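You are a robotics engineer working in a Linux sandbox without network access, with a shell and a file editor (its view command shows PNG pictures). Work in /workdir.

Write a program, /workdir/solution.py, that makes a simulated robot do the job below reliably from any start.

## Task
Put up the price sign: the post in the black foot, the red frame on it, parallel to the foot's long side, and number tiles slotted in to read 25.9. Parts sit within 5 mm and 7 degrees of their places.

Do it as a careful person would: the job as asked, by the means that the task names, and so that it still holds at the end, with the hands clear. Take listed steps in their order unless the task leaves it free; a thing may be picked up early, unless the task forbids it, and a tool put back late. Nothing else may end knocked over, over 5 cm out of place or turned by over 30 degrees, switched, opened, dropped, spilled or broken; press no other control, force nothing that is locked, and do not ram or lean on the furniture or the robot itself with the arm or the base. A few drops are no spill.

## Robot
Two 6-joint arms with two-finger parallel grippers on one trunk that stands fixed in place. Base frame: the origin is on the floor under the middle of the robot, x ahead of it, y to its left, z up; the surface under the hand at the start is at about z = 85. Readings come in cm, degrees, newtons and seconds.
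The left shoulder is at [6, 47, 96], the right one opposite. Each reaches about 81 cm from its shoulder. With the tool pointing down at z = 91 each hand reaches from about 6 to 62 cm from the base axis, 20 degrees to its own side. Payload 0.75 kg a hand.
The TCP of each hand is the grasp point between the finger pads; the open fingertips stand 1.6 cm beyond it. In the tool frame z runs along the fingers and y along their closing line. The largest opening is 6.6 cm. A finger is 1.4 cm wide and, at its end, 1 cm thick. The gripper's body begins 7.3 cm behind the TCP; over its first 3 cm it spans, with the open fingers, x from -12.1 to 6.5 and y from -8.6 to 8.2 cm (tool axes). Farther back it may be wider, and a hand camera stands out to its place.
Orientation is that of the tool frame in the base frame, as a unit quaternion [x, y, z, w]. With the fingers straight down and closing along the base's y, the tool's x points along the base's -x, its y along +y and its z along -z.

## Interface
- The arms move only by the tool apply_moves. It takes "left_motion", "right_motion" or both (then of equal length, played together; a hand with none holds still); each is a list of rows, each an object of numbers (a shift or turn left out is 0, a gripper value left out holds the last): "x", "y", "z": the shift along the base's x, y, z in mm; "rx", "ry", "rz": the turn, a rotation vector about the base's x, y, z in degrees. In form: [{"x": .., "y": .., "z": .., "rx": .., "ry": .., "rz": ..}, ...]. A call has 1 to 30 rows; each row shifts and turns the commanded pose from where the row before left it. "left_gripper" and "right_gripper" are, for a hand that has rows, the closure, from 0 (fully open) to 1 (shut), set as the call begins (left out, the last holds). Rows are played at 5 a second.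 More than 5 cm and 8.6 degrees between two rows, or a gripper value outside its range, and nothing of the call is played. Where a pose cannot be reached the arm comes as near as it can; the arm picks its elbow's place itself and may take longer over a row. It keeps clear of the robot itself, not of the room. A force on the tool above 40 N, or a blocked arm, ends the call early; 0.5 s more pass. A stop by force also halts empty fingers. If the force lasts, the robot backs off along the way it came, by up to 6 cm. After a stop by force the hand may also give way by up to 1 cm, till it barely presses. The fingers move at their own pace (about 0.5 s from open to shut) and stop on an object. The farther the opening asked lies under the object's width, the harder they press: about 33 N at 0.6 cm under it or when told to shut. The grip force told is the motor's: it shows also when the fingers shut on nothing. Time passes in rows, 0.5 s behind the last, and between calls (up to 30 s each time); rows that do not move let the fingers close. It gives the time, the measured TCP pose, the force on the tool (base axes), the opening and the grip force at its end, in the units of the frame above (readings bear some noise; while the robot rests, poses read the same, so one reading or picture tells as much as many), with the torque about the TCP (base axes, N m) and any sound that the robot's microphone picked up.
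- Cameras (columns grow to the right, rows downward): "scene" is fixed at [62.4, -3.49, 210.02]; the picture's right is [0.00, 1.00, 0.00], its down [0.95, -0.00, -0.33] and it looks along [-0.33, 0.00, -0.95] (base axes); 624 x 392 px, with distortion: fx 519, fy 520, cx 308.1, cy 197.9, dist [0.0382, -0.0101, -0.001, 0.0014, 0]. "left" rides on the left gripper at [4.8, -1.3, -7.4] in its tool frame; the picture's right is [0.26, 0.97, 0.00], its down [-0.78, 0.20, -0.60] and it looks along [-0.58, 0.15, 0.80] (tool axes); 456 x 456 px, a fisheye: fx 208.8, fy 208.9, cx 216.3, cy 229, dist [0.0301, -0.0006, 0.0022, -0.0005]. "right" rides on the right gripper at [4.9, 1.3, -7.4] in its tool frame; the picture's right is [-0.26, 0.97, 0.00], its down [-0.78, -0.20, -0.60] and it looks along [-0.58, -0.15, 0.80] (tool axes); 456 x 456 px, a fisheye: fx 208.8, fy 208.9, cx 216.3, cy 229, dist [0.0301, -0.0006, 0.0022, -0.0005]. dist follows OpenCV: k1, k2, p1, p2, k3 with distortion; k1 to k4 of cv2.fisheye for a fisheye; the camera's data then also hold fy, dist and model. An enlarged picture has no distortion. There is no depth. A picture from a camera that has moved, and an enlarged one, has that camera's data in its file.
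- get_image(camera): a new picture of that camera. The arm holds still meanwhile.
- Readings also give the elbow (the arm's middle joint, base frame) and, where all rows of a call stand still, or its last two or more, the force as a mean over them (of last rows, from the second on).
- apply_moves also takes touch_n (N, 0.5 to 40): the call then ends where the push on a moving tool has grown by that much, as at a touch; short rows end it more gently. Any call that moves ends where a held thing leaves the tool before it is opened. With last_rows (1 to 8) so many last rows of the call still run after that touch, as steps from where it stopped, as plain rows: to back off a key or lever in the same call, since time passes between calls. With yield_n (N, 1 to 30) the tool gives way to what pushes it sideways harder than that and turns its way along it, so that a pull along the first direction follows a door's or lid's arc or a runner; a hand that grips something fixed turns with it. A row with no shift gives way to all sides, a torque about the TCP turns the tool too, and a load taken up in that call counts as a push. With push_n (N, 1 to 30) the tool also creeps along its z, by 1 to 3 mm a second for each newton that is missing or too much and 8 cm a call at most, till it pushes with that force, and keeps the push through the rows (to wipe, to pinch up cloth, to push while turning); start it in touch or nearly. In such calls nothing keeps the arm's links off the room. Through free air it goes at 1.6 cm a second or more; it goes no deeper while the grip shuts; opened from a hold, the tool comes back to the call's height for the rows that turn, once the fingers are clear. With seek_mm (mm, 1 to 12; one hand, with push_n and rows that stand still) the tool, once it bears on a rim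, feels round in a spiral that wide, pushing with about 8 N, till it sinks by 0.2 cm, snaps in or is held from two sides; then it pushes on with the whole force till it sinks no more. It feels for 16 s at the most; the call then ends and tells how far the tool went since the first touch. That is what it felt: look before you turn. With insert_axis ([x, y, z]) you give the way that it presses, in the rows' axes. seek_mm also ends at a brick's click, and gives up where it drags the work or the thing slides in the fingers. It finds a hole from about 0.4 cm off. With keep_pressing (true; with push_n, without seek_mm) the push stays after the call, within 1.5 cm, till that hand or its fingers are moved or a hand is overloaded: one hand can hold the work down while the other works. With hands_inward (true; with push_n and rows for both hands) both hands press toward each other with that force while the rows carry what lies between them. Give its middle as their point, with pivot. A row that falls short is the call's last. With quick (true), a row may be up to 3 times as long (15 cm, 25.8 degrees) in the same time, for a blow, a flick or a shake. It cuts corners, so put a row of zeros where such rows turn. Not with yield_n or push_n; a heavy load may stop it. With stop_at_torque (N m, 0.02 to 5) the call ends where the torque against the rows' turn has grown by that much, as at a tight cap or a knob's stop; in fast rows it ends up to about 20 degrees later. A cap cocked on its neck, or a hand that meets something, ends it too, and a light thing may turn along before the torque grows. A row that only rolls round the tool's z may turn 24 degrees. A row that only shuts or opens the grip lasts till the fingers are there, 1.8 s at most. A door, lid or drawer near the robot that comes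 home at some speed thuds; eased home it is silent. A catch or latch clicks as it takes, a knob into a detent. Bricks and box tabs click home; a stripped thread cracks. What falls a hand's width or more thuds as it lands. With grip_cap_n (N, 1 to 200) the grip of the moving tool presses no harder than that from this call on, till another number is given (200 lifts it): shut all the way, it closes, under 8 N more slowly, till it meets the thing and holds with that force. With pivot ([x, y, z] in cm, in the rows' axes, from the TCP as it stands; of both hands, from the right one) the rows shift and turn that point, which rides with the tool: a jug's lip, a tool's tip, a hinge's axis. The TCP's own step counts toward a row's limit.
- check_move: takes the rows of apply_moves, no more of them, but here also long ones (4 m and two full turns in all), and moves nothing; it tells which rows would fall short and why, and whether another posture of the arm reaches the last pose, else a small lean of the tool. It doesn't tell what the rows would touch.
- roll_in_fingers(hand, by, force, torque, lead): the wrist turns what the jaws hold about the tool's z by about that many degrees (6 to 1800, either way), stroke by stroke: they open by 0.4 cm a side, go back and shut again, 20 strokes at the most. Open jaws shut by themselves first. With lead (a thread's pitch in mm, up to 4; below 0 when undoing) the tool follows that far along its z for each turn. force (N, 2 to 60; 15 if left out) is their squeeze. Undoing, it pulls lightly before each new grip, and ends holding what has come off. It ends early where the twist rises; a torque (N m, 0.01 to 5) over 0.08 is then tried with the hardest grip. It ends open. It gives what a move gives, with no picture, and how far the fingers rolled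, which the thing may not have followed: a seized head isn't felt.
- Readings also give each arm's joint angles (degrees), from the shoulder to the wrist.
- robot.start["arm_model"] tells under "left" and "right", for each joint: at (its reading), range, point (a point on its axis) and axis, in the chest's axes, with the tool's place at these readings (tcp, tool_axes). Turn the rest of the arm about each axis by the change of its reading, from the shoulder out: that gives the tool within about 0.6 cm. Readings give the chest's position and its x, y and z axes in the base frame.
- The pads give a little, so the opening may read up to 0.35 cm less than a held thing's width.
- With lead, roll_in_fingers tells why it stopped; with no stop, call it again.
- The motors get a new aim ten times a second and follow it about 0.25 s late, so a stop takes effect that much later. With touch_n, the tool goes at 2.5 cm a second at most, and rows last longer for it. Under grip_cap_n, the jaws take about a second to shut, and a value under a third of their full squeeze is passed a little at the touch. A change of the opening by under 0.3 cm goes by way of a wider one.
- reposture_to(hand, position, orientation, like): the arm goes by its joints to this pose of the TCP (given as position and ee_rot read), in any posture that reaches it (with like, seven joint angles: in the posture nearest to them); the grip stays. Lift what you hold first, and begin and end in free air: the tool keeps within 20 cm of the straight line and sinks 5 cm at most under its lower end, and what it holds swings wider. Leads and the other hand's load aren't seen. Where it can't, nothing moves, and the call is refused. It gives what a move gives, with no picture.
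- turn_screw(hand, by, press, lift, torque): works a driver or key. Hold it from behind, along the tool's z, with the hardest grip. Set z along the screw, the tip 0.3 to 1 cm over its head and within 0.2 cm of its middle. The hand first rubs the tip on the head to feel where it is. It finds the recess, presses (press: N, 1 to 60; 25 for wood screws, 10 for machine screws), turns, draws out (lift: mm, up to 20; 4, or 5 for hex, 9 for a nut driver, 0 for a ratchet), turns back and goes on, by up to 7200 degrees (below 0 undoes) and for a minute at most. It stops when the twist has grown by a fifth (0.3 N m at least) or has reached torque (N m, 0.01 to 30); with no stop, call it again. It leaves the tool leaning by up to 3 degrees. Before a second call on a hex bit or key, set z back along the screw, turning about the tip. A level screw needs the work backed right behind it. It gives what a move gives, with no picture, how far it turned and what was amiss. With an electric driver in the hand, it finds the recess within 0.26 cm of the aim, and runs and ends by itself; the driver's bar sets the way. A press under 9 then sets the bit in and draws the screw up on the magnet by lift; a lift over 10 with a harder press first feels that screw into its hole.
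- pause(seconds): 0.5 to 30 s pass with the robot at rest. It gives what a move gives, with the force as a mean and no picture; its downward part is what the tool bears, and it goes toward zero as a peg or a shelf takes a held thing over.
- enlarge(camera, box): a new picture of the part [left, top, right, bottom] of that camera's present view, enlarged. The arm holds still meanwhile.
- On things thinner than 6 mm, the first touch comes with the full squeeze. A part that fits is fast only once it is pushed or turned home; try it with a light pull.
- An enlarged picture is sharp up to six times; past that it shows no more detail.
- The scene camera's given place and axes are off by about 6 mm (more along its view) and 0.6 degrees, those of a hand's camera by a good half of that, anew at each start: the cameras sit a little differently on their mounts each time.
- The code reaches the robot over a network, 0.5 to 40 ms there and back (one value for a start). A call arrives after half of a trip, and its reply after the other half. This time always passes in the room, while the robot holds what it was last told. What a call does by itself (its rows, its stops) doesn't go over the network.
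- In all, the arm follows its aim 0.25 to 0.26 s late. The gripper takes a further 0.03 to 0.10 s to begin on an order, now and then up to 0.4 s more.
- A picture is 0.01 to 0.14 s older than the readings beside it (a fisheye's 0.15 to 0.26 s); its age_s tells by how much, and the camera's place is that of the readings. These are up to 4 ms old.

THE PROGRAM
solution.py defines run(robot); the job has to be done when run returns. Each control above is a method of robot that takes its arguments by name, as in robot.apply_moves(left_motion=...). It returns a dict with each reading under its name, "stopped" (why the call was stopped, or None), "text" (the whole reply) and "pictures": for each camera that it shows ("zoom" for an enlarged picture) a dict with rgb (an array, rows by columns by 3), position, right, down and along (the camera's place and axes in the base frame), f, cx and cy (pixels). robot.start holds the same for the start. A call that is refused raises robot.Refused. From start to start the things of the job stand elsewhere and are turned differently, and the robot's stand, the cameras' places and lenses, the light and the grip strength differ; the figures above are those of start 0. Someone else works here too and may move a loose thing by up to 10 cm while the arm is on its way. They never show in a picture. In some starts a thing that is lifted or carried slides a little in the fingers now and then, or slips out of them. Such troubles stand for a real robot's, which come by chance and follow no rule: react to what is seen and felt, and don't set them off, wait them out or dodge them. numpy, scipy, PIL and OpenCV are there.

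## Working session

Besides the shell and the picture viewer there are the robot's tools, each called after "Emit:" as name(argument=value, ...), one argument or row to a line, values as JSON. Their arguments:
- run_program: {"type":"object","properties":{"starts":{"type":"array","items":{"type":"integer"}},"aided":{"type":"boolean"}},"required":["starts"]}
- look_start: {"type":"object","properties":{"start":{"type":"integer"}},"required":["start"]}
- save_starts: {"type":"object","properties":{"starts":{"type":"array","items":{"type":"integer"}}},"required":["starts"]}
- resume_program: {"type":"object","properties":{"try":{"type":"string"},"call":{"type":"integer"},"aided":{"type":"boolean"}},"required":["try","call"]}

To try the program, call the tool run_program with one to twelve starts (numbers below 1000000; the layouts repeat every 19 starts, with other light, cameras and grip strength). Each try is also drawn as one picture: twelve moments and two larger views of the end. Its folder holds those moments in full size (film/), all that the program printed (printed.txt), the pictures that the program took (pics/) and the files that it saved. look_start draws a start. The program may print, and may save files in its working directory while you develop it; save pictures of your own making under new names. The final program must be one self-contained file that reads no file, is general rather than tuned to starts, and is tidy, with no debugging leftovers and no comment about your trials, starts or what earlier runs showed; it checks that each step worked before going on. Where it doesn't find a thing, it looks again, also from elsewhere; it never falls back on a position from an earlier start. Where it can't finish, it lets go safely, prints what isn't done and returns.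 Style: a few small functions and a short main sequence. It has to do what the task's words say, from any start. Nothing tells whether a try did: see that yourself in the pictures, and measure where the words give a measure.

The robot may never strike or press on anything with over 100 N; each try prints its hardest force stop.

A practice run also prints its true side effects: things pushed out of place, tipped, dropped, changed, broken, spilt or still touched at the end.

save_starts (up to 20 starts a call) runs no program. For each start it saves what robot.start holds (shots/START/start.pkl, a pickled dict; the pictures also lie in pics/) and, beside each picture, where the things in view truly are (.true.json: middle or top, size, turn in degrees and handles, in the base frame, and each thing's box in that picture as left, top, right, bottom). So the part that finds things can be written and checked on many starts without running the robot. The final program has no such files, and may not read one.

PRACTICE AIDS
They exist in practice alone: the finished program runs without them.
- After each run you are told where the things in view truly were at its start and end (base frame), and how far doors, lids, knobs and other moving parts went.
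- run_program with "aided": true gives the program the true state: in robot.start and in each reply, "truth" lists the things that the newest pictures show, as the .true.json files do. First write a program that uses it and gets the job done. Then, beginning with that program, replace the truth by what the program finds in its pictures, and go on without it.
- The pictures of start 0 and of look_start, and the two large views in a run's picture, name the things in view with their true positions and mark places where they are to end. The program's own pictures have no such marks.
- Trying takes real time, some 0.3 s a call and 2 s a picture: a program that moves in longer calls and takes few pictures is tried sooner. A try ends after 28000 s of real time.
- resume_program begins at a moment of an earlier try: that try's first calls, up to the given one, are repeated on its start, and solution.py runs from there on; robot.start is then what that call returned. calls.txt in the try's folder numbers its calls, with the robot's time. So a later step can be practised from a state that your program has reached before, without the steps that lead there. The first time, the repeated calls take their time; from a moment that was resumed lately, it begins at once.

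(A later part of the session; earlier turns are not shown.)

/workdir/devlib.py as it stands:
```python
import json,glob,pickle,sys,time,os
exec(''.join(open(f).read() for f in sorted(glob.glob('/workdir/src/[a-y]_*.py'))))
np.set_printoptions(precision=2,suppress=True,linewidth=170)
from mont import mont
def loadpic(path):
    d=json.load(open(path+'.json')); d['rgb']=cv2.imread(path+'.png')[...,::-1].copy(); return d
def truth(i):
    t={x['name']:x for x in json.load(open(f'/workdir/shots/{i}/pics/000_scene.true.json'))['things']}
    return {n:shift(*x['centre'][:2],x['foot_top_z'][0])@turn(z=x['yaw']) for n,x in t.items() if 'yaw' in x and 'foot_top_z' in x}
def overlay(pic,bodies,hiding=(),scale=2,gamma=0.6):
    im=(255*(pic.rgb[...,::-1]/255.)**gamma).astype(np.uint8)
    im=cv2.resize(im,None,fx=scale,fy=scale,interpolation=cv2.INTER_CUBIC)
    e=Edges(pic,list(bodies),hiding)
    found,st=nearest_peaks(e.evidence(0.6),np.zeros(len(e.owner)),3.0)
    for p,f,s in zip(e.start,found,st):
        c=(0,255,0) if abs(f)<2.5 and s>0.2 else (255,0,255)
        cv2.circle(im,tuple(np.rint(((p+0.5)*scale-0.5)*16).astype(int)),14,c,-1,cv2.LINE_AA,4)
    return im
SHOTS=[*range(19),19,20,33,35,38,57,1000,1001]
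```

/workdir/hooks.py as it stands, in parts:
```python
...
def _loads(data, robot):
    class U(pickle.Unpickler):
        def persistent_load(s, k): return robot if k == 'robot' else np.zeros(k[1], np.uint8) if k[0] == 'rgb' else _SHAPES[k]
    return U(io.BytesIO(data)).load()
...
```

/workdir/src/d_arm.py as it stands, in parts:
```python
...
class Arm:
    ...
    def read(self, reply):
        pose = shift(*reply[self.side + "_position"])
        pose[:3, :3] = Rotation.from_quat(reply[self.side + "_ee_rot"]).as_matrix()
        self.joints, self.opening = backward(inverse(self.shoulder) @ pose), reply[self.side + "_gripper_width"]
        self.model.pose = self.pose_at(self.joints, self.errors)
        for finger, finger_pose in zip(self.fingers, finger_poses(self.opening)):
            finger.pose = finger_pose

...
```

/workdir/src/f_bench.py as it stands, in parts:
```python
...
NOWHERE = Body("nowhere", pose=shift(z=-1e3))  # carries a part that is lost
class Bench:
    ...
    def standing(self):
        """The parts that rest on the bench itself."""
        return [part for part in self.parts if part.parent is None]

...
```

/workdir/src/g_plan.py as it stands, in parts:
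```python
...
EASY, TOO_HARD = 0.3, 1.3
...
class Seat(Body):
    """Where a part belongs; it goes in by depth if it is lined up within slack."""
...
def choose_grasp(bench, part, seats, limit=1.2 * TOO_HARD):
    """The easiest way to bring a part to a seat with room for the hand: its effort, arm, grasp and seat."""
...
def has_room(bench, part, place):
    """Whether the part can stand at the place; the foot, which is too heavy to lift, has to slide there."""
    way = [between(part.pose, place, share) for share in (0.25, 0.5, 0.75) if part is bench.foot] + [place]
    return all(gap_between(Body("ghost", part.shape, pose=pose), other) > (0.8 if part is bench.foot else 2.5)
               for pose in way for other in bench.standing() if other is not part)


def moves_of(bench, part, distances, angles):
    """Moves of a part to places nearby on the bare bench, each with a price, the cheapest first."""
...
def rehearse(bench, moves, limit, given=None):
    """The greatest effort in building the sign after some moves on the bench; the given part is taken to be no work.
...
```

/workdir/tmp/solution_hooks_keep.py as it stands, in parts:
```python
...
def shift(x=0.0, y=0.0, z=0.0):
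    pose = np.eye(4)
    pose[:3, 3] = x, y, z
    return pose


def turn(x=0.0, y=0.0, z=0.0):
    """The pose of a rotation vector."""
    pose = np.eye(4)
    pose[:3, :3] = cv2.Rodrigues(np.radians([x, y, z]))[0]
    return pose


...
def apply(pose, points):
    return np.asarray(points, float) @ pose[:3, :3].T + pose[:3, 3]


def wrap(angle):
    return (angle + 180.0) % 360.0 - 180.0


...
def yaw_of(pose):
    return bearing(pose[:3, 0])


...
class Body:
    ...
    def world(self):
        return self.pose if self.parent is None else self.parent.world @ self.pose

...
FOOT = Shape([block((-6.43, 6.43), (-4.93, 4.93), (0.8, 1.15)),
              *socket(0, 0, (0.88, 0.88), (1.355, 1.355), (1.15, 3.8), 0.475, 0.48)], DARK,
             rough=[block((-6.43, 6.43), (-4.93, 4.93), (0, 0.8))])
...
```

```bash
cd /workdir; cat src/f_bench.py; cat hooks.py; cat replay.py; cat build.sh; cat summ.py
```

```text
# ---------------------------------------------------------------- what is known of the bench, and looking at it

SLIP = [0.6, 0.015, 0.6, 0.6, 4, 0.5]  # how far a held part may have moved in the fingers
GREAT_SLIP = [1.2, 0.015, 1.2, 0.6, 20, 0.5]  # the same, after a knock
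PLAY = {POST: [0, 0, 0, 1.1, 1.1, 0], FRAME: [0, 0, 0, 1, 1, 2.5]}  # how far a part may lean in its seat
STRAY = [0.7, 0.3, 0.7, 4, 4, 4]  # how far a fallen part may be from lying flat where it was seen
NO_MATCH = 0.45  # the share of a part's edges that a picture may show by chance
NOWHERE = Body("nowhere", pose=shift(z=-1e3))  # carries a part that is lost


class Bench:
    """The arms and the parts, as far as they are known.

    bare is the free patch of the bench, digits are the price's tiles, facing is the frame's turn on the foot,
    and errand holds the seats that the part in hand may go to and the one that it came from.
    """

    def __init__(self, robot):
        self.arms, self.scene = [Arm(robot, "left"), Arm(robot, "right")], Camera(robot, "scene")
        self.foot, self.frame, self.holder = Body("foot", FOOT), Body("frame", FRAME), Body("holder", HOLDER)
        self.post = Body("post", POST, self.holder, shift(*POST_POCKET, 0.6))
        self.tiles = [Body("tile", TILE, self.holder, shift(x, y, 0.6)) for x, y in POCKETS]
        self.parts = [self.foot, self.frame, self.holder, self.post, *self.tiles]
        self.bodies = self.parts + self.arms[0].bodies + self.arms[1].bodies
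        self.bare, self.digits, self.facing, self.errand, self.setbacks = None, [], 0, None, 0
        self.scene.home, self.random = self.scene.pose, np.random.default_rng(0)

    def on(self, *bases):
        return [part for part in self.parts if part.rides_on(bases)]

    def standing(self):
        """The parts that rest on the bench itself."""
        return [part for part in self.parts if part.parent is None]

    def in_place(self, part):
        return part.root is self.foot and part.home is not None

    def loose(self, base):
        """The play of the parts on a base; the post stands upright till it bears the frame."""
        if lies(base):
            return {base: STRAY}
        return {part: PLAY[part.shape] for part in (self.post, self.frame) if self.post.root is self.frame.root is base}

    def whims(self, size):
        """Random extra costs, so that after a setback other ways are tried."""
        return self.random.uniform(0, 0.1 * self.setbacks, size)

    def other(self, arm):
        return self.arms[arm is self.arms[0]]


def calibrate(arm):
    """Find how the hand's camera sits, by the open fingers before two backgrounds."""
    camera, tips = arm.camera, apply(arm.hand.world, [[0.3, -4, 0], [0.3, 4, 0]])
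    pictures = [camera.first, camera.whole(), camera.zoom(around(tips, 1.8))]
    brightest = np.maximum(pictures[0].rgb, pictures[1].rgb)
    outlines = Picture({**camera.first.data, "rgb": np.maximum(brightest, 0.3 * np.percentile(brightest, 90))}, camera)
    best_fit([outlines], arm.fingers, {camera: [0.3, 0.3, 0.3, 0.35, 0.35, 0.35]}, arm.fingers)
    fit(pictures, arm.fingers, {camera: [0.1, 0.1, 0.1, 0.2, 0.2, 0.2]}, search=False)


def park(arm):
    """Tuck the hand in before its shoulder, out of the scene camera's way."""
    side = np.sign(arm.shoulder[1, 3])
    goal = shift(19, 49 * side, 112) @ tool(90 * side, 0)
    if misfit(arm.hand.world, goal) > 4:
        arm.travel(goal)


def guesses(bench, whole, root):
    """The poses to try for a part: where it was last seen, then where its colours put it, lying or upright."""
    last, stands = root.pose, root is not bench.post
    if bench.bare and stands:
        yield last
    for rest in ([LYING[root.shape]] if bench.bare and root.shape in LYING else []) + [np.eye(4)] * stands:
        root.pose = likely_pose(whole, root, bench.on(root), rest, bench.bare)
        yield turned_round(root) if bench.bare and root.pose[:3, 0] @ last[:3, 0] < 0 else root.pose


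def find(bench, whole, root):
    """Find a part, with what it carries, on the bench in a camera's picture; tell how well it matches."""
    bodies, before = bench.on(root), poses_of([root, bench.scene])
    found = [(NO_MATCH, before)]
    for root.pose in guesses(bench, whole, root):
        close = whole.camera.zoom(corners_of(bodies, 4.5))
        free = {root: STRAY if lies(root) else [1, 1, 0, 0, 0, 4], bench.scene: [0, 0, 1.5, 0, 0, 0]}
        share = best_fit([close], bodies, free, bench.bodies)
        if root is bench.frame and lies(root):
            tell_sides(close, root)
        for root.pose in [root.pose] if bench.bare else [root.pose, turned_round(root)]:
            found.append(((share + agreement([close], [root], bench.bodies)) / 2, poses_of(free)))
        restore(before)
        if found[-1][0] > 0.9:
            break
    return keep_best(found)


def overview(bench, arm, roots):
    """A picture from a hand over the bench, with the hand placed by the parts that ride on the roots."""
    arm.travel(shift(27, arm.shoulder[1, 3] / 3, 113) @ tool(0, 20))
    arm.rest()
    picture = arm.camera.whole()
    if roots and best_fit([picture], bench.on(*roots), {arm.hand: arm.doubt()}, bench.bodies) < NO_MATCH:
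        arm.hand.pose = np.eye(4)
    return picture


def search(bench, whole, roots):
    """Look for parts in the scene's picture and, while a match is poor, from each free hand over the bench."""
    found = {root: [(find(bench, whole, root), poses_of([root]))] for root in roots}
    for arm in bench.arms:
        poor = [root for root in roots if keep_best(found[root]) < 0.78]
        if poor and not arm.held:
            near = overview(bench, arm, [root for root in bench.standing() if root not in poor])
            for root in poor:
                found[root].append((find(bench, near, root), poses_of([root])))
            arm.hand.pose = np.eye(4)
            park(arm)
    if missing := [root.name for root in roots if keep_best(found[root]) <= NO_MATCH]:
        raise Trouble(f"the {missing[0]} is not found")


def tell_sides(picture, frame):
    """Tell which way round the frame lies, by its inner edges and by the currency sign."""
    found, ends = [], (np.eye(4), shift(z=7.7) @ turn(y=180))
    for frame.pose in [pose @ end for pose in (frame.pose, turned_round(frame)) for end in ends]:
        best_fit([picture], [frame], {frame: STRAY}, [], tries=3)
        face_is_right = shows_yen(picture, frame) == (frame.pose[2, 1] < 0)
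        found.append((agreement([picture], [frame], inner=True) + face_is_right, poses_of([frame])))
    keep_best(found)


def turned_round(part):
    """The pose in which a part, or the holder's set of tiles, covers the same ground end for end."""
    return part.pose @ shift(x=3.8 * (part.shape is HOLDER)) @ turn(z=180)


def survey(bench):
    """With the arms aside, find everything that stands on the bench."""
    for arm in bench.arms:
        park(arm)
    whole = bench.scene.whole()
    search(bench, whole, bench.standing())
    bench.bare = bench.bare or bare_patch(whole, corners_of(bench.parts))


def locate(bench, arm, base):
    """Correct the arm's hand by a whole picture of the base and what lies round it."""
    picture, free = arm.camera.whole(), {arm.hand: arm.doubt(), **bench.loose(base)}
    expected = poses_of(free)
    if best_fit([picture], bench.on(base), free, bench.bodies, 7, bench.on(*bench.standing())) < 0.5:
        restore(expected)
        if bench.setbacks > 1:
            arm.forget()
        raise Trouble(f"the {base.name} is not where it was")
    return picture


def look(bench, arm, base, focus):
    """Locate the hand, then refine it by a close picture of the focus, which is returned."""
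    arm.rest()
    pictures = [locate(bench, arm, base), arm.camera.zoom(focus)]
    fit(pictures, bench.on(base), {arm.hand: arm.doubt(), **bench.loose(base)}, bench.bodies, search=False)
    return pictures[-1]


def look_at_load(bench, arm, seat):
    """Find with both hands' cameras how the held part lies to its seat."""
    watcher, part, base = bench.other(arm), arm.held, bench.on(seat.root)
    watcher.rest()
    arm.rest()
    pictures = [locate(bench, watcher, seat.root), arm.camera.whole()]
    hand, grip = {arm.hand: arm.doubt()}, {arm.grip: SLIP}
    expected, found = poses_of([arm.hand, arm.grip]), []
    for steps in ([(pictures, [*base, part, *arm.fingers], hand)],
                  [(pictures, [*base, *arm.fingers], hand), (pictures, [part], grip)],
                  [(pictures[1:], [part], grip), (pictures, [*base, part, *arm.fingers], hand)]):
        restore(expected)
        for step in steps:
            fit(*step, bench.bodies)
        fit(pictures, [*base, part], hand | grip, bench.bodies, search=False)
        found.append((min(agreement(pictures, bodies, bench.bodies) for bodies in (base, [part])), poses_of(expected)))
        if found[-1][0] > 0.75:
            break
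    keep_best(found)
    focus = np.vstack([around(apply(seat.world, [0, 0, seat.depth]), 3.5), corners_of([part], 0.5)])
    pictures += [watcher.camera.zoom(focus), arm.camera.zoom(focus)]
    free = hand | grip | {watcher.hand: watcher.doubt()} | bench.loose(seat.root)
    fit(pictures, [*base, part], free, bench.bodies, search=False)
    for slip, judges, needed in ((SLIP, pictures[2:3], 0.85), (GREAT_SLIP, pictures, 0.7)):
        if agreement(judges, [part], bench.bodies) < needed:
            best_fit(pictures, [part], {arm.grip: slip}, bench.bodies, tries=8)
            arm.grip.home = in_plane(arm.grip.pose)
            fit(pictures, [*base, part], free, bench.bodies, search=False)


def in_plane(pose):
    """What is left of a pose in the hand once it is confined to the plane between the pads."""
    return from_vector(to_vector(pose) * [1, 0, 1, 0, 1, 0])


# ======== development hooks
import pickle, io, time as _time
RESUME = None
DROP = None
BLIND = False
np.set_printoptions(precision=2, suppress=True, linewidth=200, floatmode='fixed')
_log = open('log.txt', 'w')
_state = dict(n=0, truth={}, calls=0, t=0, reply=None, pics=0, replies=[], robot=None)
_SHAPES = dict(NOWHERE=NOWHERE, FOOT=FOOT, POST=POST, FRAME=FRAME, TILE=TILE, HOLDER=HOLDER, FINGER=FINGER, PALM=PALM, Body=Body, Seat=Seat, Camera=Camera, Arm=Arm, Bench=Bench, Picture=Picture)
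def _p(*a): print(f"[{_state['calls']} {_state['t']:.0f}s]", *a, file=_log, flush=True)
def _dumps(obj):
    class P(pickle.Pickler):
        def persistent_id(s, o):
            if isinstance(o, _Robot): return 'robot'
            if isinstance(o, np.ndarray) and o.ndim == 3 and o.shape[0] > 100: return ('rgb', o.shape)
            return next((k for k, v in _SHAPES.items() if v is o), None)
    f = io.BytesIO(); P(f).dump(obj); return f.getvalue()
def _loads(data, robot):
    class U(pickle.Unpickler):
        def persistent_load(s, k): return robot if k == 'robot' else np.zeros(k[1], np.uint8) if k[0] == 'rgb' else _SHAPES[k]
    return U(io.BytesIO(data)).load()
_USUAL = ('left joints allow', 'right joints allow', 't:', 'left_', 'right_', 'chest', 'It is shown', 'Picture', 'picture')
class _Robot:
    def __init__(s, r): s.r = r; s.start = r.start; s.Refused = r.Refused
    def __getattr__(s, name):
        def call(**k):
            reply = getattr(s.r, name)(**k); _state['calls'] += 1; _state['t'] = reply.get('t', _state['t'])
            if 'left_force' in reply: _state['reply'] = reply
            for t in reply.get('truth') or []: _state['truth'][t['name']] = t
            pic = name in ('get_image', 'enlarge'); _state['pics'] += pic
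            _state['replies'].append(({k: v for k, v in reply.items() if k not in ('pictures', 'text', 'truth')}, _state['pics'] if pic else None))
            odd = [l for l in reply.get('text', '').split('\n') if l.strip() and not l.startswith(_USUAL)]
            if reply.get('stopped') or (odd and not pic and _state.setdefault('odd', {}).setdefault(odd[0][:12], []).__len__() < 3):
                _p('TEXT', reply.get('stopped'), [l[:200] for l in odd]); odd and _state.setdefault('odd', {}).setdefault(odd[0][:12], []).append(1)
            return reply
        return call
_NAMES = {'foot': 'sign foot', 'post': 'sign post', 'frame': 'price frame', 'holder': 'tile holder'}
def _tname(bench, b):
    return _NAMES.get(b.name) or 'number %s tile' % ['eight', 'one', 'two', 'five', 'four', 'nine'][bench.tiles.index(b)]
def _true_rel(bench, a, b):
    T = _state['truth']; ta, tb = T.get(_tname(bench, a)), T.get(_tname(bench, b))
    if not ta or not tb: return ''
    mid = lambda x: apply(x.world, [0, 0, x.shape.corners[:, 2].max() / 2])
    d = (np.array(ta['centre']) - tb['centre']) - (mid(a) - mid(b))
    return f"true-est {d @ b.world[:3, :3]} yaw {wrap(ta['yaw'] - tb['yaw'] - yaw_of(a.world) + yaw_of(b.world) + 45) % 90 - 45:.0f} tilts {ta.get('tilt')} {tb.get('tilt')}"
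_fit, _pics = fit, []
def fit(pictures, *a, **k):
    _pics[:] = pictures; return _fit(pictures, *a, **k)
def _ag(bodies, bench): return '/'.join('%.0f' % (100 * agreement([p], bodies, bench.bodies)) for p in _pics)
def _watch(name, report):
    inner = globals()[name]
    def outer(*a):
        before, n = _dumps(a), len(_state['replies'])
        try: return inner(*a)
        finally:
            _state['n'] += 1
            pickle.dump((name, before, _state['replies'][n:], _dumps(a), dict(_state['truth'])), open('s%03d.pkl' % _state['n'], 'wb'))
            _p('s%03d' % _state['n'], *report(*a))
    globals()[name] = outer
_watch('look', lambda bench, arm, base, focus: ('look', arm.side, base.name, to_vector(arm.hand.pose), _ag(bench.on(base), bench)))
_watch('look_at_load', lambda bench, arm, seat: ('load', arm.held.name, 'off', to_vector(inverse(seat.world @ shift(z=seat.depth)) @ arm.held.world), 'grip', to_vector(arm.grip.pose), _ag(bench.on(seat.root), bench), _ag([arm.held], bench), _true_rel(bench, arm.held, seat.parent)))
_best = best_fit
def best_fit(*a, **k):
    _state['share'] = r = _best(*a, **k); return r
_seated = is_seated
def is_seated(bench, w, part):
    r = _seated(bench, w, part); _p('  seated', part.name, r, 'share %.2f' % _state['share'], 'height %.2f' % (part.pose - part.home)[2, 3], _true_rel(bench, part, part.root)); return r
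_watch('find', lambda bench, whole, root: ('find', root.name, whole.camera.name, apply(root.world, root.shape.corners.mean(axis=0)), 'x', root.world[:3, 0], 'z', root.world[:3, 2], _ag([root], bench), *[_state['truth'].get(_tname(bench, root), {}).get(k) for k in ('centre', 'yaw', 'tilt')]))
_find = find
def find(bench, whole, root):
    blind = ['foot', 'frame', 'holder'][int(abs(bench.scene.home[0, 3]) * 100) % 3]
    if BLIND and whole.camera is bench.scene and root.name == blind: return NO_MATCH
    return _find(bench, whole, root)
_deliver = deliver
def deliver(bench, arm, seat):
    part = arm.held
    _state.setdefault('spot', bench.frame.world if bench.frame.parent is None else bench.errand[1].world)
    if DROP and part.name in DROP and not _state.get('dropped' + part.name):
        _state['dropped' + part.name] = True
        rnd = np.random.default_rng(int(abs(arm.robot.start['left_position'][0]) * 1000 + abs(arm.robot.start['right_position'][1]) * 100))
        if part.name == 'frame':
            w = part.world; sign = rnd.choice([-1, 1]); mid = shift(z=4)
            arm.follow([hand_for(arm, shift(z=-3 * s) @ w @ mid @ turn(x=sign * 35 * s) @ inverse(mid)) for s in np.linspace(0, 1, 12)])
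        elif 'free' in DROP:
            arm.travel(shift(*(_state['spot'] - part.world)[:2, 3] + [0, 0], 0) @ arm.hand.world)
            w = part.world; sign = rnd.choice([-1, 1]); mid = shift(z=4)
            arm.follow([hand_for(arm, shift(z=-6.5 * s) @ w @ mid @ turn(x=-25 * s) @ inverse(mid)) for s in np.linspace(0, 1, 12)])
        _p('DROP', part.name); arm.set_opening(4); arm.rest(); arm.set_opening(0)
        raise Trouble('dropped on purpose')
    return _deliver(bench, arm, seat)
_watch('calibrate', lambda arm: ('mount', arm.side, arm.camera.pose[:3, 3], ['%.2f' % agreement([p], arm.fingers) for p in _pics]))
_lift = Arm.lift
def _lifted(s, height, stride=0.5):
    _lift(s, height, stride)
    if height < 0 and s.held: _state.setdefault('steps', []).append((s.held.world, _state['reply'][s.side + '_force'][2]))
Arm.lift = _lifted
_press = press_home
def press_home(arm, seat):
    _state['steps'] = [(arm.held.world, _state['reply'][arm.side + '_force'][2])]
    try: return _press(arm, seat)
    finally: _p('  press', ' '.join('(%.2f %.2f %.2f|%.0f)' % (*(inverse(seat.world) @ w)[:3, 3], f) for w, f in _state['steps']))
_plan = plan_sign
def plan_sign(bench):
    t = _time.process_time(); moves = _plan(bench)
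    _p('PLAN', bench.facing, [(p.name, (pl - p.world)[:2, 3].round().tolist(), round(wrap(yaw_of(pl) - yaw_of(p.world)))) for p, pl in moves], '%.0fs' % (_time.process_time() - t)); return moves
_see = go_and_see
def go_and_see(bench, arms, point, headings, tilts):
    arm = _see(bench, arms, point, headings, tilts); w = arm.hand.world
    _p('  see', arm.side, 'aside %.0f tilt %.0f dist %.0f strain %.2f' % (min(abs(wrap(bearing(w[:3, 1]) - 90 - h)) for h in headings), np.degrees(np.arccos(-w[2, 2])), np.linalg.norm(w[:3, 3] - point), arm.strain(w)))
    return arm
_pick = take_hold
def take_hold(bench, arm, part, g):
    _p('GRASP', part.name, arm.side, 'x %.1f' % apply(g, [0.3, 0, 0.9])[0], 'heading %.0f tilt %.0f' % (bearing(g[:3, :3] @ [-0.3, 0, 1]), np.degrees(np.arccos(-g[2, 2]))), 'lies' * bool(lies(part)), 'strain %.2f' % arm.strain(part.world @ g))
    _pick(bench, arm, part, g); _p('  held', arm.opening, to_vector(arm.grip.pose))
_transfer = transfer
def transfer(bench, *a):
    open('r%03d.pkl' % _state['calls'], 'wb').write(_dumps(bench)); return _transfer(bench, *a)
_down = Arm.come_down
def _come_down(s, goal, *a, **k):
    n = _state['calls']; _down(s, goal, *a, **k)
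    if _state['calls'] - n > 4: _p('  down', s.side, 'calls', _state['calls'] - n, (s.hand.world - goal)[:3, 3], '%.2f' % misfit(s.hand.world, goal))
Arm.come_down = _come_down
_init = Trouble.__init__
def _trouble(s, text):
    _init(s, text)
    if 'no hand can' not in text: _p('TROUBLE', text)
Trouble.__init__ = _trouble
_run, _Bench = run, Bench
def run(robot):
    global Bench
    robot = _Robot(robot)
    if RESUME: Bench = lambda robot: _loads(open(RESUME, 'rb').read(), robot)
    try: _run(robot)
    except Trouble as e: print('TROUBLE', e)
    _p('END cpu %.0f' % _time.process_time())
"""python replay.py RUN N [N...] : re-run saved looks with the present sources; overlay in tmp/a.jpg (after=as the run left it)"""
import sys,os,glob,json
os.chdir('/workdir/tmp')
exec(''.join(open(f).read() for f in sorted(glob.glob('/workdir/'+os.environ.get('SRC','src')+'/[a-y]_*.py')))+open('/workdir/hooks.py').read())
os.chdir('/workdir'); _log=sys.stdout
def loadpic(path):
    d=json.load(open(path+'.json')); d['rgb']=cv2.imread(path+'.png')[...,::-1].copy(); return d
def overlay(pic,bodies,hiding=(),scale=1.4,gamma=0.7):
    im=(255*(pic.rgb[...,::-1]/255.)**gamma).astype(np.uint8)
    im=cv2.resize(im,None,fx=scale,fy=scale,interpolation=cv2.INTER_CUBIC)
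    e=Edges(pic,list(bodies),hiding); found,st=nearest_peaks(e.evidence(0.6),np.zeros(len(e.owner)),3.0)
    for p,f,s in zip(e.start,found,st):
        cv2.circle(im,tuple(np.rint(((p+0.5)*scale-0.5)*16).astype(int)),15,(0,255,0) if abs(f)<2.5 and s>0.2 else (255,0,255),-1,cv2.LINE_AA,4)
    return im
class Fake(_Robot):
    def __init__(s,run,replies):
        s.files=sorted((f[:-4] for f in glob.glob(f'/workdir/runs/{run}/pics/*.png') if not os.path.basename(f).startswith('000_')),key=lambda f:int(os.path.basename(f).split('_')[0])); s.replies=list(replies); s.run=run; s.taken=[]
    def __getattr__(s,name):
        def call(**k):
            pic=name in('get_image','enlarge')
            if not s.replies: raise Trouble('no more recorded replies')
            def ok(r):
                if (r[1] is not None)!=pic: return False
                if not pic: return True
                f=s.files[r[1]-1]
                if name=='get_image': return f.endswith(k['camera'])
                return f.endswith('zoom') and np.linalg.norm(np.subtract(json.load(open(f+'.json'))['position'],s.cams[k['camera']].world[:3,3]))<6
            r=next((r for r in s.replies if ok(r)),None)
            if r is None: raise Trouble('no more recorded replies')
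            s.replies=[q for q in s.replies if q is not r]
            if not pic: return r[0]
            d=loadpic(s.files[r[1]-1]); s.taken.append(Picture(d,s.cams[k['camera']]))
            return {**r[0],'pictures':{'zoom' if name=='enlarge' else k['camera']:d}}
        return call
def load(run,n,after=False):
    run=os.path.basename(glob.glob(f'/workdir/runs/{run}*')[0])
    name,before,replies,aft,truth=pickle.load(open(f'/workdir/runs/{run}/s{int(n):03d}.pkl','rb'))
    robot=Fake(run,replies); args=_loads(aft if after else before,robot); _state['truth']=truth
    arms=args[0].arms if hasattr(args[0],'arms') else [args[0]]
    robot.cams={a.side:a.camera for a in arms}
    if hasattr(args[0],'arms'): robot.cams['scene']=args[0].scene
    for k,c in robot.cams.items():
        f=f'/workdir/runs/{run}/pics/000_{k}.png'
        if os.path.exists(f): c.first.rgb=cv2.imread(f)[...,::-1].copy()
    return name,args,robot
def draw(robot,args,path='/workdir/tmp/a.jpg',pick=None,scale=1.4):
    bench=args[0]; bodies=(bench.parts+[f for a in bench.arms for f in a.fingers]) if hasattr(bench,'arms') else bench.fingers
    pics=robot.taken if pick is None else [robot.taken[i] for i in pick]
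    ims=[overlay(p,bodies,bench.bodies,scale) for p in pics]
    h=max(i.shape[0] for i in ims); w=max(i.shape[1] for i in ims); ims=[np.pad(i,((0,h-i.shape[0]),(0,w-i.shape[1]),(0,0))) for i in ims]
    if len(ims)>1 and len(ims)%2: ims.append(0*ims[0])
    cv2.imwrite(path,np.vstack([np.hstack(ims[i:i+2]) for i in range(0,len(ims),2)]))
def replay(run,n):
    name,args,robot=load(run,n); _state['n']=int(n)-1; os.chdir('/workdir/tmp')
    try: globals()[name](*args)
    except Trouble as e: pass
    os.chdir('/workdir'); return robot,args
if __name__=='__main__':
    for n in sys.argv[2:]: robot,args=replay(sys.argv[1],n)
    draw(robot,args)
#!/bin/sh
cd /workdir; cat src/[a-y]_*.py $@ > solution.py; python -m py_compile solution.py
import sys,glob,re
for d in sorted(sum((glob.glob(f'/workdir/runs/{a}*') for a in sys.argv[1:]),[])):
    try: L=open(d+'/log.txt').read().split('\n')
    except FileNotFoundError: continue
    print(d.split('/')[-1], 'presses',sum('press' in l for l in L),'loads',sum(' load ' in l for l in L), L[-2])
    for l in L:
        low=[min(map(int,m.split('/'))) for m in re.findall(r' (\d+(?:/\d+)+)',l)]
        m=re.search(r'true-est \[(.*?)\]',l); err=max(abs(float(v)) for v in m.group(1).split()[:2]) if m else 0
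        g=re.search(r'grip \[(.*?)\]',l); g=[abs(float(v)) for v in g.group(1).split()] if g else [0]*6
        if any(k in l for k in('TROUBLE','TEXT')) or ('PLAN' in l and '[]' not in l) or (low and min(low)<40) or err>0.2 or max(g[:3])>0.4 or max(g[3:])>2.5: print('   ',l[:210])
```

```bash
cd /workdir; cat runs/044_start166/log.txt | cut -c1-200 | grep -v "look \|see " | head -80; ls runs/044_start166/r*.pkl; cat t48.py; cat t46.py; cat par.sh
```

```text
[4 11s] s001 find foot scene [49.86 10.13 87.08] x [-0.89  0.45  0.00] z [0.00 0.00 1.00] 100 [49.2, 10.0, 86.9] 154.0 0
[5 11s] s002 find frame scene [38.48 12.79 90.58] x [0.08 1.00 0.00] z [0.00 0.00 1.00] 99 [37.6, 11.6, 88.8] 86.0 0
[6 11s] s003 find holder scene [ 45.03 -14.84  86.36] x [-0.28 -0.96  0.00] z [0.00 0.00 1.00] 84 None None None
[10 22s] s004 find holder left [ 45.05 -14.91  86.36] x [-0.28 -0.96  0.00] z [0.00 0.00 1.00] 88 [44.8, -14.7, 86.2] -105.0 0
[15 40s] s005 mount left [ 4.71 -1.65 -7.21] ['0.90', '1.00', '1.00']
[24 57s] s007 mount right [ 4.55  1.12 -7.44] ['1.00', '0.98', '0.98']
[41 97s] PLAN 0 [('foot', [-3.0, -2.0], -65)] 10s
[41 97s] GRASP foot left x 0.0 heading 180 tilt 25  strain 0.04
[53 130s]   held 2.77 [ 0.04  0.00 -0.03  0.00 -0.07  0.00]
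[62 152s] s013 find foot scene [46.48  8.31 87.08] x [0.01 1.00 0.00] z [0.00 0.00 1.00] 91 [46.0, 8.4, 86.9] 90.0 0
[63 152s] s014 find frame scene [38.48 12.79 90.58] x [0.08 1.00 0.00] z [0.00 0.00 1.00] 100 [37.6, 11.6, 88.8] 86.0 0
[64 152s] s015 find holder scene [ 45.02 -14.81  86.36] x [-0.28 -0.96  0.00] z [0.00 0.00 1.00] 93 [44.8, -14.7, 86.2] -105.0 0
[64 152s] PLAN 0 [('foot', [0.0, 0.0], 0)] 9s
[64 152s] GRASP foot left x 0.0 heading 180 tilt 30  strain 0.09
[77 190s]   held 2.81 [-0.07  0.00 -0.01  0.00  0.21  0.00]
[86 213s] s018 find foot scene [46.20  8.74 87.08] x [0.01 1.00 0.00] z [0.00 0.00 1.00] 91 [45.7, 8.9, 86.9] 90.0 0
[87 213s] s019 find frame scene [38.48 12.79 90.58] x [0.08 1.00 0.00] z [0.00 0.00 1.00] 100 [37.6, 11.6, 88.8] 86.0 0
[88 213s] s020 find holder scene [ 45.02 -14.81  86.36] x [-0.28 -0.96  0.00] z [0.00 0.00 1.00] 93 [44.8, -14.7, 86.2] -105.0 0
[88 213s] PLAN 0 [('foot', [0.0, 0.0], 0)] 9s
[88 213s] GRASP foot left x 0.0 heading 180 tilt 30  strain 0.01
[100 248s]   held 2.75 [ 0.04  0.00 -0.02  0.00  0.43  0.00]
[109 271s] s023 find foot scene [46.12  8.91 87.08] x [0.02 1.00 0.00] z [0.00 0.00 1.00] 93 [45.7, 9.0, 86.9] 90.0 0
[110 271s] s024 find frame scene [38.48 12.79 90.58] x [0.08 1.00 0.00] z [0.00 0.00 1.00] 100 [37.6, 11.6, 88.8] 86.0 0
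[111 271s] s025 find holder scene [ 45.02 -14.81  86.36] x [-0.28 -0.96  0.00] z [0.00 0.00 1.00] 93 [44.8, -14.7, 86.2] -105.0 0
[111 271s] PLAN 0 [('foot', [0.0, 0.0], 0)] 9s
[111 271s] GRASP foot left x 0.0 heading 180 tilt 30  strain 0.00
[123 307s]   held 2.79 [-0.09  0.00  0.00  0.00  0.17  0.00]
[132 329s] s028 find foot scene [45.95  9.16 87.08] x [0.02 1.00 0.00] z [0.00 0.00 1.00] 91 [45.5, 9.3, 86.9] 90.0 0
[133 329s] s029 find frame scene [38.48 12.79 90.58] x [0.08 1.00 0.00] z [0.00 0.00 1.00] 100 [37.6, 11.6, 88.8] 86.0 0
[134 329s] s030 find holder scene [ 45.02 -14.81  86.36] x [-0.28 -0.96  0.00] z [0.00 0.00 1.00] 93 [44.8, -14.7, 86.2] -105.0 0
[134 329s] PLAN 0 [('foot', [0.0, -4.0], -13)] 10s
[134 329s] GRASP foot left x 0.0 heading 180 tilt 30  strain 0.00
[146 366s]   held 2.78 [-0.01  0.00  0.08  0.00  0.39  0.00]
[155 389s] s033 find foot scene [47.01  6.21 87.08] x [0.22 0.98 0.00] z [0.00 0.00 1.00] 96 [46.4, 6.1, 86.9] 78.0 0
[156 389s] s034 find frame scene [38.47 12.79 90.58] x [0.08 1.00 0.00] z [0.00 0.00 1.00] 99 [37.6, 11.6, 88.8] 86.0 0
[157 389s] s035 find holder scene [ 45.02 -14.81  86.36] x [-0.28 -0.96  0.00] z [0.00 0.00 1.00] 94 [44.8, -14.7, 86.2] -105.0 0
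[157 389s] PLAN 180 [('frame', [0.0, 12.0], 0), ('foot', [-8.0, 0.0], 0)] 8s
[157 389s] GRASP frame left x -1.1 heading 180 tilt 30  strain 0.00
[169 425s]   held 1.07 [ 0.02  0.00  0.02  0.00 -0.13  0.00]
[175 444s]   press (0.03 0.06 1.10|2) (-0.01 -0.01 -0.05|4) (-0.09 -0.10 -0.06|9)
[181 457s] s038 find foot scene [47.09  6.24 87.08] x [0.22 0.98 0.00] z [0.00 0.00 1.00] 100 [46.4, 6.1, 86.9] 78.0 0
[182 457s] s039 find frame scene [38.69 25.35 90.58] x [0.08 1.00 0.00] z [0.00 0.00 1.00] 100 [37.7, 24.1, 88.8] 86.0 0
[183 457s] s040 find holder scene [ 45.02 -14.82  86.36] x [-0.28 -0.96  0.00] z [0.00 0.00 1.00] 93 [44.8, -14.7, 86.2] -105.0 0
[183 457s] GRASP post right x 0.0 heading 180 tilt 60  strain 0.01
[195 483s]   held 1.48 [ 0.14  0.00 -0.08  0.00  0.37  0.00]
[206 504s] s043 load post off [ 0.29  0.19  2.91 -0.24 -0.63 -0.66] grip [ 0.10 -0.01  0.17 -0.16  0.82  0.02] 100/100/86/100 87/98/96/99 true-est [-0.02 -0.04 -0.11] yaw -0 tilts 1 0
[216 515s] s044 load post off [-0.07  0.00  1.38  0.69  0.62 -0.32] grip [ 0.11 -0.02  0.15 -0.46  0.92 -0.07] 100/100/90/88 89/98/86/98 true-est [ 0.01 -0.16 -0.08] yaw 0 tilts 1 0
[221 527s]   press (-0.03 -0.08 3.10|4) (-0.24 0.07 2.43|5) (-0.53 0.12 2.41|9)
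[232 539s] s045 load post off [-0.45  0.08  1.50  0.85  2.35 -0.36] grip [ 0.36 -0.00  0.06 -0.01 -1.46  0.32] 100/100/90/99 78/93/90/98 true-est [-0.06 -0.27  0.01] yaw 0 tilts 2 0
[237 551s]   press (0.11 0.31 3.10|3) (-0.08 0.42 2.52|5) (-0.42 0.45 2.50|10)
[249 567s] s046 load post off [ 0.17  0.03  1.03 -0.35 -0.71 -0.17] grip [ 0.25 -0.02  0.17 -0.23 -0.48  0.39] 100/100/88/99 91/92/89/89 true-est [-0.05 -0.17  0.07] yaw 0 tilts 1 0
[254 579s]   press (-0.06 -0.18 3.25|2) (-0.10 -0.11 2.27|4) (-0.47 -0.03 2.22|9)
[263 589s] s047 load post off [-0.35  0.21  1.73  1.03  1.72 -0.24] grip [ 0.34 -0.00  0.05  0.09 -2.18  0.25] 100/100/86/100 88/92/88/89 true-est [-0.00 -0.25  0.08] yaw 0 tilts 2 0
[270 605s]   press (0.23 -0.18 3.18|3) (0.08 -0.11 2.37|4) (0.02 -0.09 1.26|4) (-0.00 -0.07 -0.06|4) (-0.11 -0.03 -0.07|8)
[275 610s]   seated post True share 0.86 height 0.00 true-est [0.00 0.00 0.00] yaw 0 tilts 0 0
[276 618s] TROUBLE the arms cannot reach the sign
[286 632s] s049 find foot scene [46.91  6.05 87.08] x [0.22 0.98 0.00] z [0.00 0.00 1.00] 88 [46.4, 6.1, 86.9] 78.0 0
[287 632s] s050 find frame scene [38.68 25.35 90.58] x [0.08 1.00 0.00] z [0.00 0.00 1.00] 99 [37.7, 24.1, 88.8] 86.0 0
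[288 632s] s051 find holder scene [ 44.97 -14.83  86.36] x [-0.27 -0.96  0.00] z [0.00 0.00 1.00] 94 [44.7, -14.7, 86.2] -105.0 0
[288 632s] TROUBLE the arms cannot reach the sign
[296 640s] s052 find foot scene [47.09  6.25 87.08] x [0.22 0.98 0.00] z [0.00 0.00 1.00] 88 [46.4, 6.1, 86.9] 78.0 0
[297 640s] s053 find frame scene [38.69 25.35 90.58] x [0.08 1.00 0.00] z [0.00 0.00 1.00] 100 [37.7, 24.1, 88.8] 86.0 0
[298 640s] s054 find holder scene [ 44.97 -14.83  86.36] x [-0.27 -0.96  0.00] z [0.00 0.00 1.00] 92 [44.7, -14.7, 86.2] -105.0 0
[298 640s] TROUBLE the arms cannot reach the sign
[305 648s] s055 find foot scene [47.09  6.25 87.08] x [0.22 0.98 0.00] z [0.00 0.00 1.00] 88 [46.4, 6.1, 86.9] 78.0 0
[306 648s] s056 find frame scene [38.69 25.35 90.58] x [0.08 1.00 0.00] z [0.00 0.00 1.00] 100 [37.7, 24.1, 88.8] 86.0 0
[307 648s] s057 find holder scene [ 44.97 -14.83  86.36] x [-0.27 -0.96  0.00] z [0.00 0.00 1.00] 91 [44.7, -14.7, 86.2] -105.0 0
[307 648s] TROUBLE the arms cannot reach the sign
[314 656s] s058 find foot scene [47.09  6.25 87.08] x [0.22 0.98 0.00] z [0.00 0.00 1.00] 88 [46.4, 6.1, 86.9] 78.0 0
[315 656s] s059 find frame scene [38.69 25.35 90.58] x [0.08 1.00 0.00] z [0.00 0.00 1.00] 100 [37.7, 24.1, 88.8] 86.0 0
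[316 656s] s060 find holder scene [ 44.97 -14.83  86.36] x [-0.27 -0.96  0.00] z [0.00 0.00 1.00] 91 [44.7, -14.7, 86.2] -105.0 0
[316 656s] TROUBLE the arms cannot reach the sign
[323 664s] s061 find foot scene [46.90  6.05 87.08] x [0.22 0.98 0.00] z [0.00 0.00 1.00] 83 [46.4, 6.1, 86.9] 78.0 0
[324 664s] s062 find frame scene [38.68 25.35 90.58] x [0.08 1.00 0.00] z [0.00 0.00 1.00] 99 [37.7, 24.1, 88.8] 86.0 0
[325 664s] s063 find holder scene [ 44.97 -14.83  86.36] x [-0.27 -0.96  0.00] z [0.00 0.00 1.00] 94 [44.7, -14.7, 86.2] -105.0 0
[325 664s] TROUBLE the arms cannot reach the sign
[325 664s] TROUBLE too many setbacks
[325 664s] END cpu 131
runs/044_start166/r041.pkl
runs/044_start166/r064.pkl
runs/044_start166/r088.pkl
runs/044_start166/r111.pkl
runs/044_start166/r134.pkl
runs/044_start166/r157.pkl
runs/044_start166/r183.pkl
from t6 import *
def desc(moves): return [(p.name,(pl-p.world)[:2,3].round().astype(int).tolist(),round(wrap(yaw_of(pl)-yaw_of(p.world)))) for p,pl in moves]
for i in range(int(sys.argv[1]),19,2):
  for rep in range(3):
    b=fake_bench(i); rnd=np.random.default_rng(i+100*rep); log=[]; t=time.time()
    for p in (b.foot,b.frame,b.holder): p.pose=shift(*rnd.normal(size=2)*0.5)@p.pose
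    try:
        for _ in range(6):
            moves=plan_sign(b)
            if not moves: break
            log+=desc(moves[:1]); p,pl=moves[0]; p.pose=pl@shift(*rnd.normal(size=2)*0.4)@turn(z=rnd.normal()*2)
        res='ok' if not moves else 'LOOP'
    except Trouble: res='FAIL'
    if len(log)>1 or res!='ok': print(i,res,'%.0fs'%(time.time()-t),log,flush=True)
from t6 import *
K=int(sys.argv[2]); only=list(map(int,sys.argv[3:]))
def desc(moves): return [(p.name,(pl-p.world)[:2,3].round().astype(int).tolist(),round(wrap(yaw_of(pl)-yaw_of(p.world)))) for p,pl in moves]
for i in (only or list(range(19)))[int(sys.argv[1])::2]:
    b=fake_bench(i); rnd=np.random.default_rng(i)
    moves=plan_sign(b)
    if not any(p is b.foot for p,_ in moves): continue
    for p,pl in moves:
        if p is b.frame: p.pose=pl
    base=poses_of(b.parts); n=0; outs=[]
    while n<K:
        restore(base); d=rnd.uniform(6,10); a=rnd.uniform(0,2*np.pi)
        b.foot.pose=shift(d*np.cos(a),d*np.sin(a))@b.foot.pose@turn(z=rnd.uniform(-6,6))
        c=corners_of([b.foot])[:,:2]
        if (c<b.bare[0]-1).any() or (c>b.bare[1]).any() or min(gap_between(b.foot,o) for o in (b.frame,b.holder))<0.3: continue
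        n+=1; log=[]; t=time.time(); where=b.foot.pose[:2,3].round()
        try:
            for _ in range(6):
                moves=plan_sign(b)
                if not moves: break
                log+=desc(moves[:1])
                for p,pl in moves[:1]: p.pose=pl@shift(*rnd.normal(size=2)*0.4)@turn(z=rnd.normal()*2)
            res='ok' if not moves else 'LOOP'
        except Trouble as e: res='FAIL'
        outs.append(res)
        if res!='ok' or len(log)>2 or os.environ.get('V'): print(i,where,res,'%.0fs'%(time.time()-t),log,flush=True)
    print(i,outs.count('ok'),'/',K,flush=True)
#!/bin/sh
s=$1; shift
OMP_NUM_THREADS=1 python $s 0 "$@" & OMP_NUM_THREADS=1 python $s 1 "$@"; wait
```

```bash
cd /workdir; cat t6.py; cat > t50.py <<'E'
from replay import *
import time
def desc(moves): return [(p.name,(pl-p.world)[:2,3].round().astype(int).tolist(),round(wrap(yaw_of(pl)-yaw_of(p.world)))) for p,pl in moves]
b=_loads(open(sys.argv[1],'rb').read(),None)
print('bare',b.bare, [ (p.name,p.world[:2,3].round(1),round(yaw_of(p.world))) for p in b.standing()])
for a in b.arms: print(a.errors)
foot,frame=b.foot,b.frame
fm=moves_of(b,foot,(0,4,8,12),(0,13,26,45,65,85))
rm=moves_of(b,frame,(0,12),range(0,181,30))
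print(len(fm),len(rm))
ok=[]
for (price,m),b.facing in itertools.product(fm,(0,180)):
    r=rehearse(b,m,TOO_HARD,given=frame)
    if r<np.inf: ok.append((price,r,b.facing,m))
print(len(ok))
for price,r,f,m in ok[:40]: print('%.2f %.2f'%(price,r),f,desc(m))
for price,m in rm:
    for p,pl in m:
        try: e=choose_grasp(b,p,[Seat(None,pl)],TOO_HARD)[0]
        except Trouble: e=np.inf
        if has_room(b,p,pl): print('frame %.2f'%price,desc(m),has_room(b,p,pl),'%.2f'%e)
E
python t50.py runs/044_start166/r041.pkl
```

```text
from devlib import *
class FakeRobot:
    def __init__(s,i): s.start=pickle.load(open(f'/workdir/shots/{i}/start.pkl','rb'))
def fake_bench(i):
    b=Bench(FakeRobot(i)); T=truth(i)
    b.foot.pose,b.frame.pose,b.holder.pose=T['sign foot'],T['price frame'],T['sign post']@shift(9.9,0,-0.6)
    x=corners_of(b.parts)[:,0]; bb=[[0,-45],[0,[28,31,34,19,29,24,39,24,39,39,34,28,24,40,40,35,30,34,33][i%19]]]; dx=10*(i%19 in (8,11,12,14,15,16)); b.bare=np.array([23.5+dx,bb[0][1]]),np.array([50.3+dx,bb[1][1]]); b.digits=[b.tiles[k] for k in (2,3,5)]
    return b
def show(b,place):
    out=[]
    for p,pl in place:
        e,a,g,s=choose_grasp(b,p,[Seat(None,pl,0)]); out.append('MOVE %s %s %d %s %.2f'%(p.name,(pl-p.world)[:2,3].round().astype(int).tolist(),round(wrap(yaw_of(pl)-yaw_of(p.world))),a.side[0],e)); s.take(p)
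    while p:=next_part(b):
        e,a,g,s=choose_grasp(b,p,seats_of(b,p)); s.take(p)
        out.append('%s %s %.2f x%.0f h%.0f t%.0f'%(p.name if p not in b.digits else '259'[b.digits.index(p)],a.side[0],e,apply(g,[.3,0,.9])[0],wrap(bearing(g[:3,1])-90),np.degrees(np.arccos(-g[2,2]))))
    return ' | '.join(out)
if __name__=='__main__':
  for i in map(int,sys.argv[1:]) if sys.argv[1:] else range(19):
    b=fake_bench(i); t=time.time(); f=b.foot.pose
    try: place=plan_sign(b)
    except Trouble as e: print(i,e); continue
    print(i,'%.0fs'%(time.time()-t),b.facing,'y%d'%b.bare[1][1],show(b,place))Traceback (most recent call last):
  File "/workdir/t50.py", line 4, in <module>
    b=_loads(open(sys.argv[1],'rb').read(),None)
      ^^^^^^
NameError: name '_loads' is not defined. Did you mean: 'load'?
```

```bash
cd /workdir; sed -i 's/^from replay import \*/from replay import *\nfrom replay import _loads/' t50.py; python t50.py runs/044_start166/r041.pkl
```

```text
bare (array([ 34.80, -54.80]), array([61.20, 41.20])) [('foot', array([49.90, 10.10]), 153), ('frame', array([38.30, 12.00]), 86), ('holder', array([ 45.10, -14.70]), -106)]
[-0.56 -0.14 -0.09  0.91 -1.85  2.46  0.07  0.26  0.01 -0.01  0.02  0.00  0.10  0.09  0.06]
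[-1.31 -0.12 -0.12  3.52 -0.36 -1.24  0.24 -0.08  0.06  0.01 -0.00 -0.08  0.12  0.10 -0.03]
235 81
0
frame 0.62 [('frame', [0, 12], 0)] True 0.01
frame 0.67 [('frame', [6, 10], -30)] True 0.01
frame 0.72 [('frame', [6, 10], -60)] True 0.03
frame 0.77 [('frame', [6, 10], -90)] True 0.11
frame 0.77 [('frame', [6, 10], 90)] True 0.01
frame 0.82 [('frame', [6, 10], 120)] True 0.01
frame 0.87 [('frame', [6, 10], 150)] True 0.01
frame 0.92 [('frame', [0, 12], -180)] True 0.02
frame 0.92 [('frame', [0, 12], -180)] True 0.02
```

```bash
cd /workdir; cat > t51.py <<'E'
from replay import *
from replay import _loads
import time
b=_loads(open(sys.argv[1],'rb').read(),None)
foot,frame=b.foot,b.frame
start=foot.pose
def rehearse2(place):
    foot.pose=place
    try: return min(rehearse(b,[],1.6,given=frame) for b.facing in (0,180))
    finally: foot.pose=start
fp=frame.pose
for yaw in range(int(sys.argv[2]),180,30):
    print('yaw',yaw)
    for x in (38,40,42,44,46):
        row=[]
        for y in (1,2.5,4,5.5,7,8.5,10):
            place=shift(x,y,85)@turn(z=yaw)
            if abs(wrap(yaw-yaw_of(start)))>90: place=place@turn(z=180)
            c=apply(place,FOOT.corners)[:,:2]; over=max((b.bare[0]-c).max(),0)
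            e=rehearse2(place); frame.pose=NOWHERE.pose
            room=has_room(b,foot,place)
            try: g=choose_grasp(b,foot,[Seat(None,place)],1.6)[0]
            except Trouble: g=9
            frame.pose=fp
            row.append('%4.2f%s%s%s'%(min(e,9),' ' if room else 'R',' ' if over<2 else 'O',' ' if g<1.3 else 'G'))
        print('  ',x,' '.join(row))
E
(OMP_NUM_THREADS=1 python t51.py runs/044_start166/r041.pkl 0 > tmp/o0 & OMP_NUM_THREADS=1 python t51.py runs/044_start166/r041.pkl 15 > tmp/o1; wait); paste tmp/o0 tmp/o1
```

```text
yaw 0	yaw 15
   38 1.60RO  9.00RO  9.00 O  9.00 O  9.00 O  9.00 O  9.00 O 	   38 0.39RO  0.72 O  1.27 O  9.00 O  9.00 O  9.00 O  9.00 O 
   40 9.00R   9.00R   9.00    9.00    9.00    9.00    9.00   	   40 0.55RO  0.98RO  9.00 O  9.00 O  9.00 O  9.00 O  9.00 O 
   42 9.00R   9.00R   9.00    9.00    9.00    9.00    9.00   	   42 0.79R   1.35R   9.00    9.00    9.00    9.00    9.00   
   44 9.00R   9.00R   9.00    9.00    9.00    9.00    9.00   	   44 1.13R   9.00R   9.00R   9.00    9.00    9.00    9.00   
   46 9.00R   9.00R   9.00    9.00    9.00    9.00    9.00   	   46 9.00R   9.00R   9.00R   9.00    9.00    9.00    9.00   
yaw 30	yaw 45
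   38 0.30RO  0.30 O  0.41 O  0.75 O  1.30 O  9.00 O  9.00 O 	   38 0.30 O  0.30 O  0.30 O  0.38 O  0.69 O  1.19 O  9.00 O 
   40 0.30RO  0.34RO  0.61 O  1.06 O  9.00 O  9.00 O  9.00 O 	   40 0.30RO  0.30 O  0.33 O  0.59 O  1.01 O  9.00 O  9.00 O 
   42 0.30R   0.51R   0.90    1.50    9.00    9.00    9.00   	   42 0.30R   0.30R   0.53R   0.90    1.48    9.00    9.00   
   44 0.46R   0.80R   1.32R   9.00    9.00    9.00    9.00   	   44 0.30R   0.50R   0.84R   1.37R   9.00    9.00    9.00   
   46 0.74R   1.22R   9.00R   9.00R   9.00    9.00    9.00   	   46 0.49R   0.82R   1.32R   9.00R   9.00    9.00    9.00   
yaw 60	yaw 75
   38 0.30 O  0.30 O  0.30 O  0.31 O  0.55 O  0.95 O  1.58 O 	   38 0.30RO  0.30RO  0.30 O  0.42 O  0.72 O  1.19 O  9.00 O 
   40 0.30RO  0.30RO  0.30 O  0.50 O  0.86 O  1.42 O  9.00 O 	   40 0.30R   0.30R   0.42R   0.70    1.15    9.00    9.00   
   42 0.30R   0.30R   0.49R   0.82R   1.33    9.00    9.00   	   42 0.30R   0.44R   0.73R   1.16R   9.00    9.00    9.00   
   44 0.30R   0.50R   0.82R   1.31R   9.00    9.00    9.00   	   44 0.50R   0.79R   1.23R   9.00    9.00    9.00    9.00   
   46 0.53R   0.86R   1.34R   9.00R   9.00    9.00    9.00   	   46 0.91R   1.37R   9.00R   9.00    9.00    9.00    9.00   
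yaw 90	yaw 105
   38 0.30R   0.32R   0.53R   0.87    1.38    9.00    9.00   	   38 0.78RO  1.18RO  9.00RO  9.00 O  9.00 O  9.00 O  9.00 O 
   40 0.37R   0.60R   0.94R   1.44    9.00    9.00    9.00   	   40 1.39R   9.00R   9.00R   9.00    9.00    9.00    9.00   
   42 0.70R   1.07R   1.59R   9.00    9.00    9.00    9.00   	   42 9.00R   9.00R   9.00R   9.00    9.00    9.00    9.00   
   44 1.28R   9.00R   9.00R   9.00    9.00    9.00    9.00   	   44 9.00R   9.00R   9.00R   9.00R   9.00    9.00    9.00   
   46 9.00R   9.00R   9.00R   9.00    9.00    9.00    9.00   	   46 9.00R   9.00R   9.00R   9.00R   9.00    9.00    9.00   
yaw 120	yaw 135
   38 9.00RO  9.00RO  9.00 O  9.00 O  9.00 O  9.00 O  9.00 O 	   38 9.00RO  9.00RO  9.00RO  9.00 O  9.00 O  9.00 O  9.00 O 
   40 9.00RO  9.00RO  9.00RO  9.00 O  9.00 O  9.00 O  9.00 O 	   40 9.00RO  9.00RO  9.00RO  9.00RO  9.00 O  9.00 O  9.00 O 
   42 9.00R   9.00R   9.00R   9.00R   9.00    9.00    9.00   	   42 9.00R   9.00R   9.00R   9.00R   9.00    9.00    9.00   
   44 9.00R   9.00R   9.00R   9.00R   9.00    9.00    9.00   	   44 9.00R   9.00R   9.00R   9.00R   9.00    9.00    9.00   
   46 9.00R   9.00R   9.00R   9.00R   9.00    9.00    9.00   	   46 9.00R   9.00R   9.00R   9.00R   9.00    9.00    9.00   
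yaw 150	yaw 165
   38 9.00RO  9.00RO  9.00RO  9.00 O  9.00 O  9.00 O  9.00 O 	   38 9.00RO  9.00RO  9.00 O  9.00 O  9.00 O  9.00 O  9.00 O 
   40 9.00RO  9.00RO  9.00RO  9.00RO  9.00 O  9.00 O  9.00 O 	   40 9.00RO  9.00RO  9.00RO  9.00 O  9.00 O  9.00 O  9.00 O 
   42 9.00R   9.00R   9.00R   9.00R   9.00    9.00    9.00   	   42 9.00R   9.00R   9.00R   9.00    9.00    9.00    9.00   
   44 9.00R   9.00R   9.00R   9.00R   9.00    9.00    9.00   	   44 9.00R   9.00R   9.00    9.00    9.00    9.00    9.00   
   46 9.00R   9.00R   9.00R   9.00    9.00    9.00    9.00   	   46 9.00R   9.00R   9.00    9.00    9.00    9.00    9.00   
```

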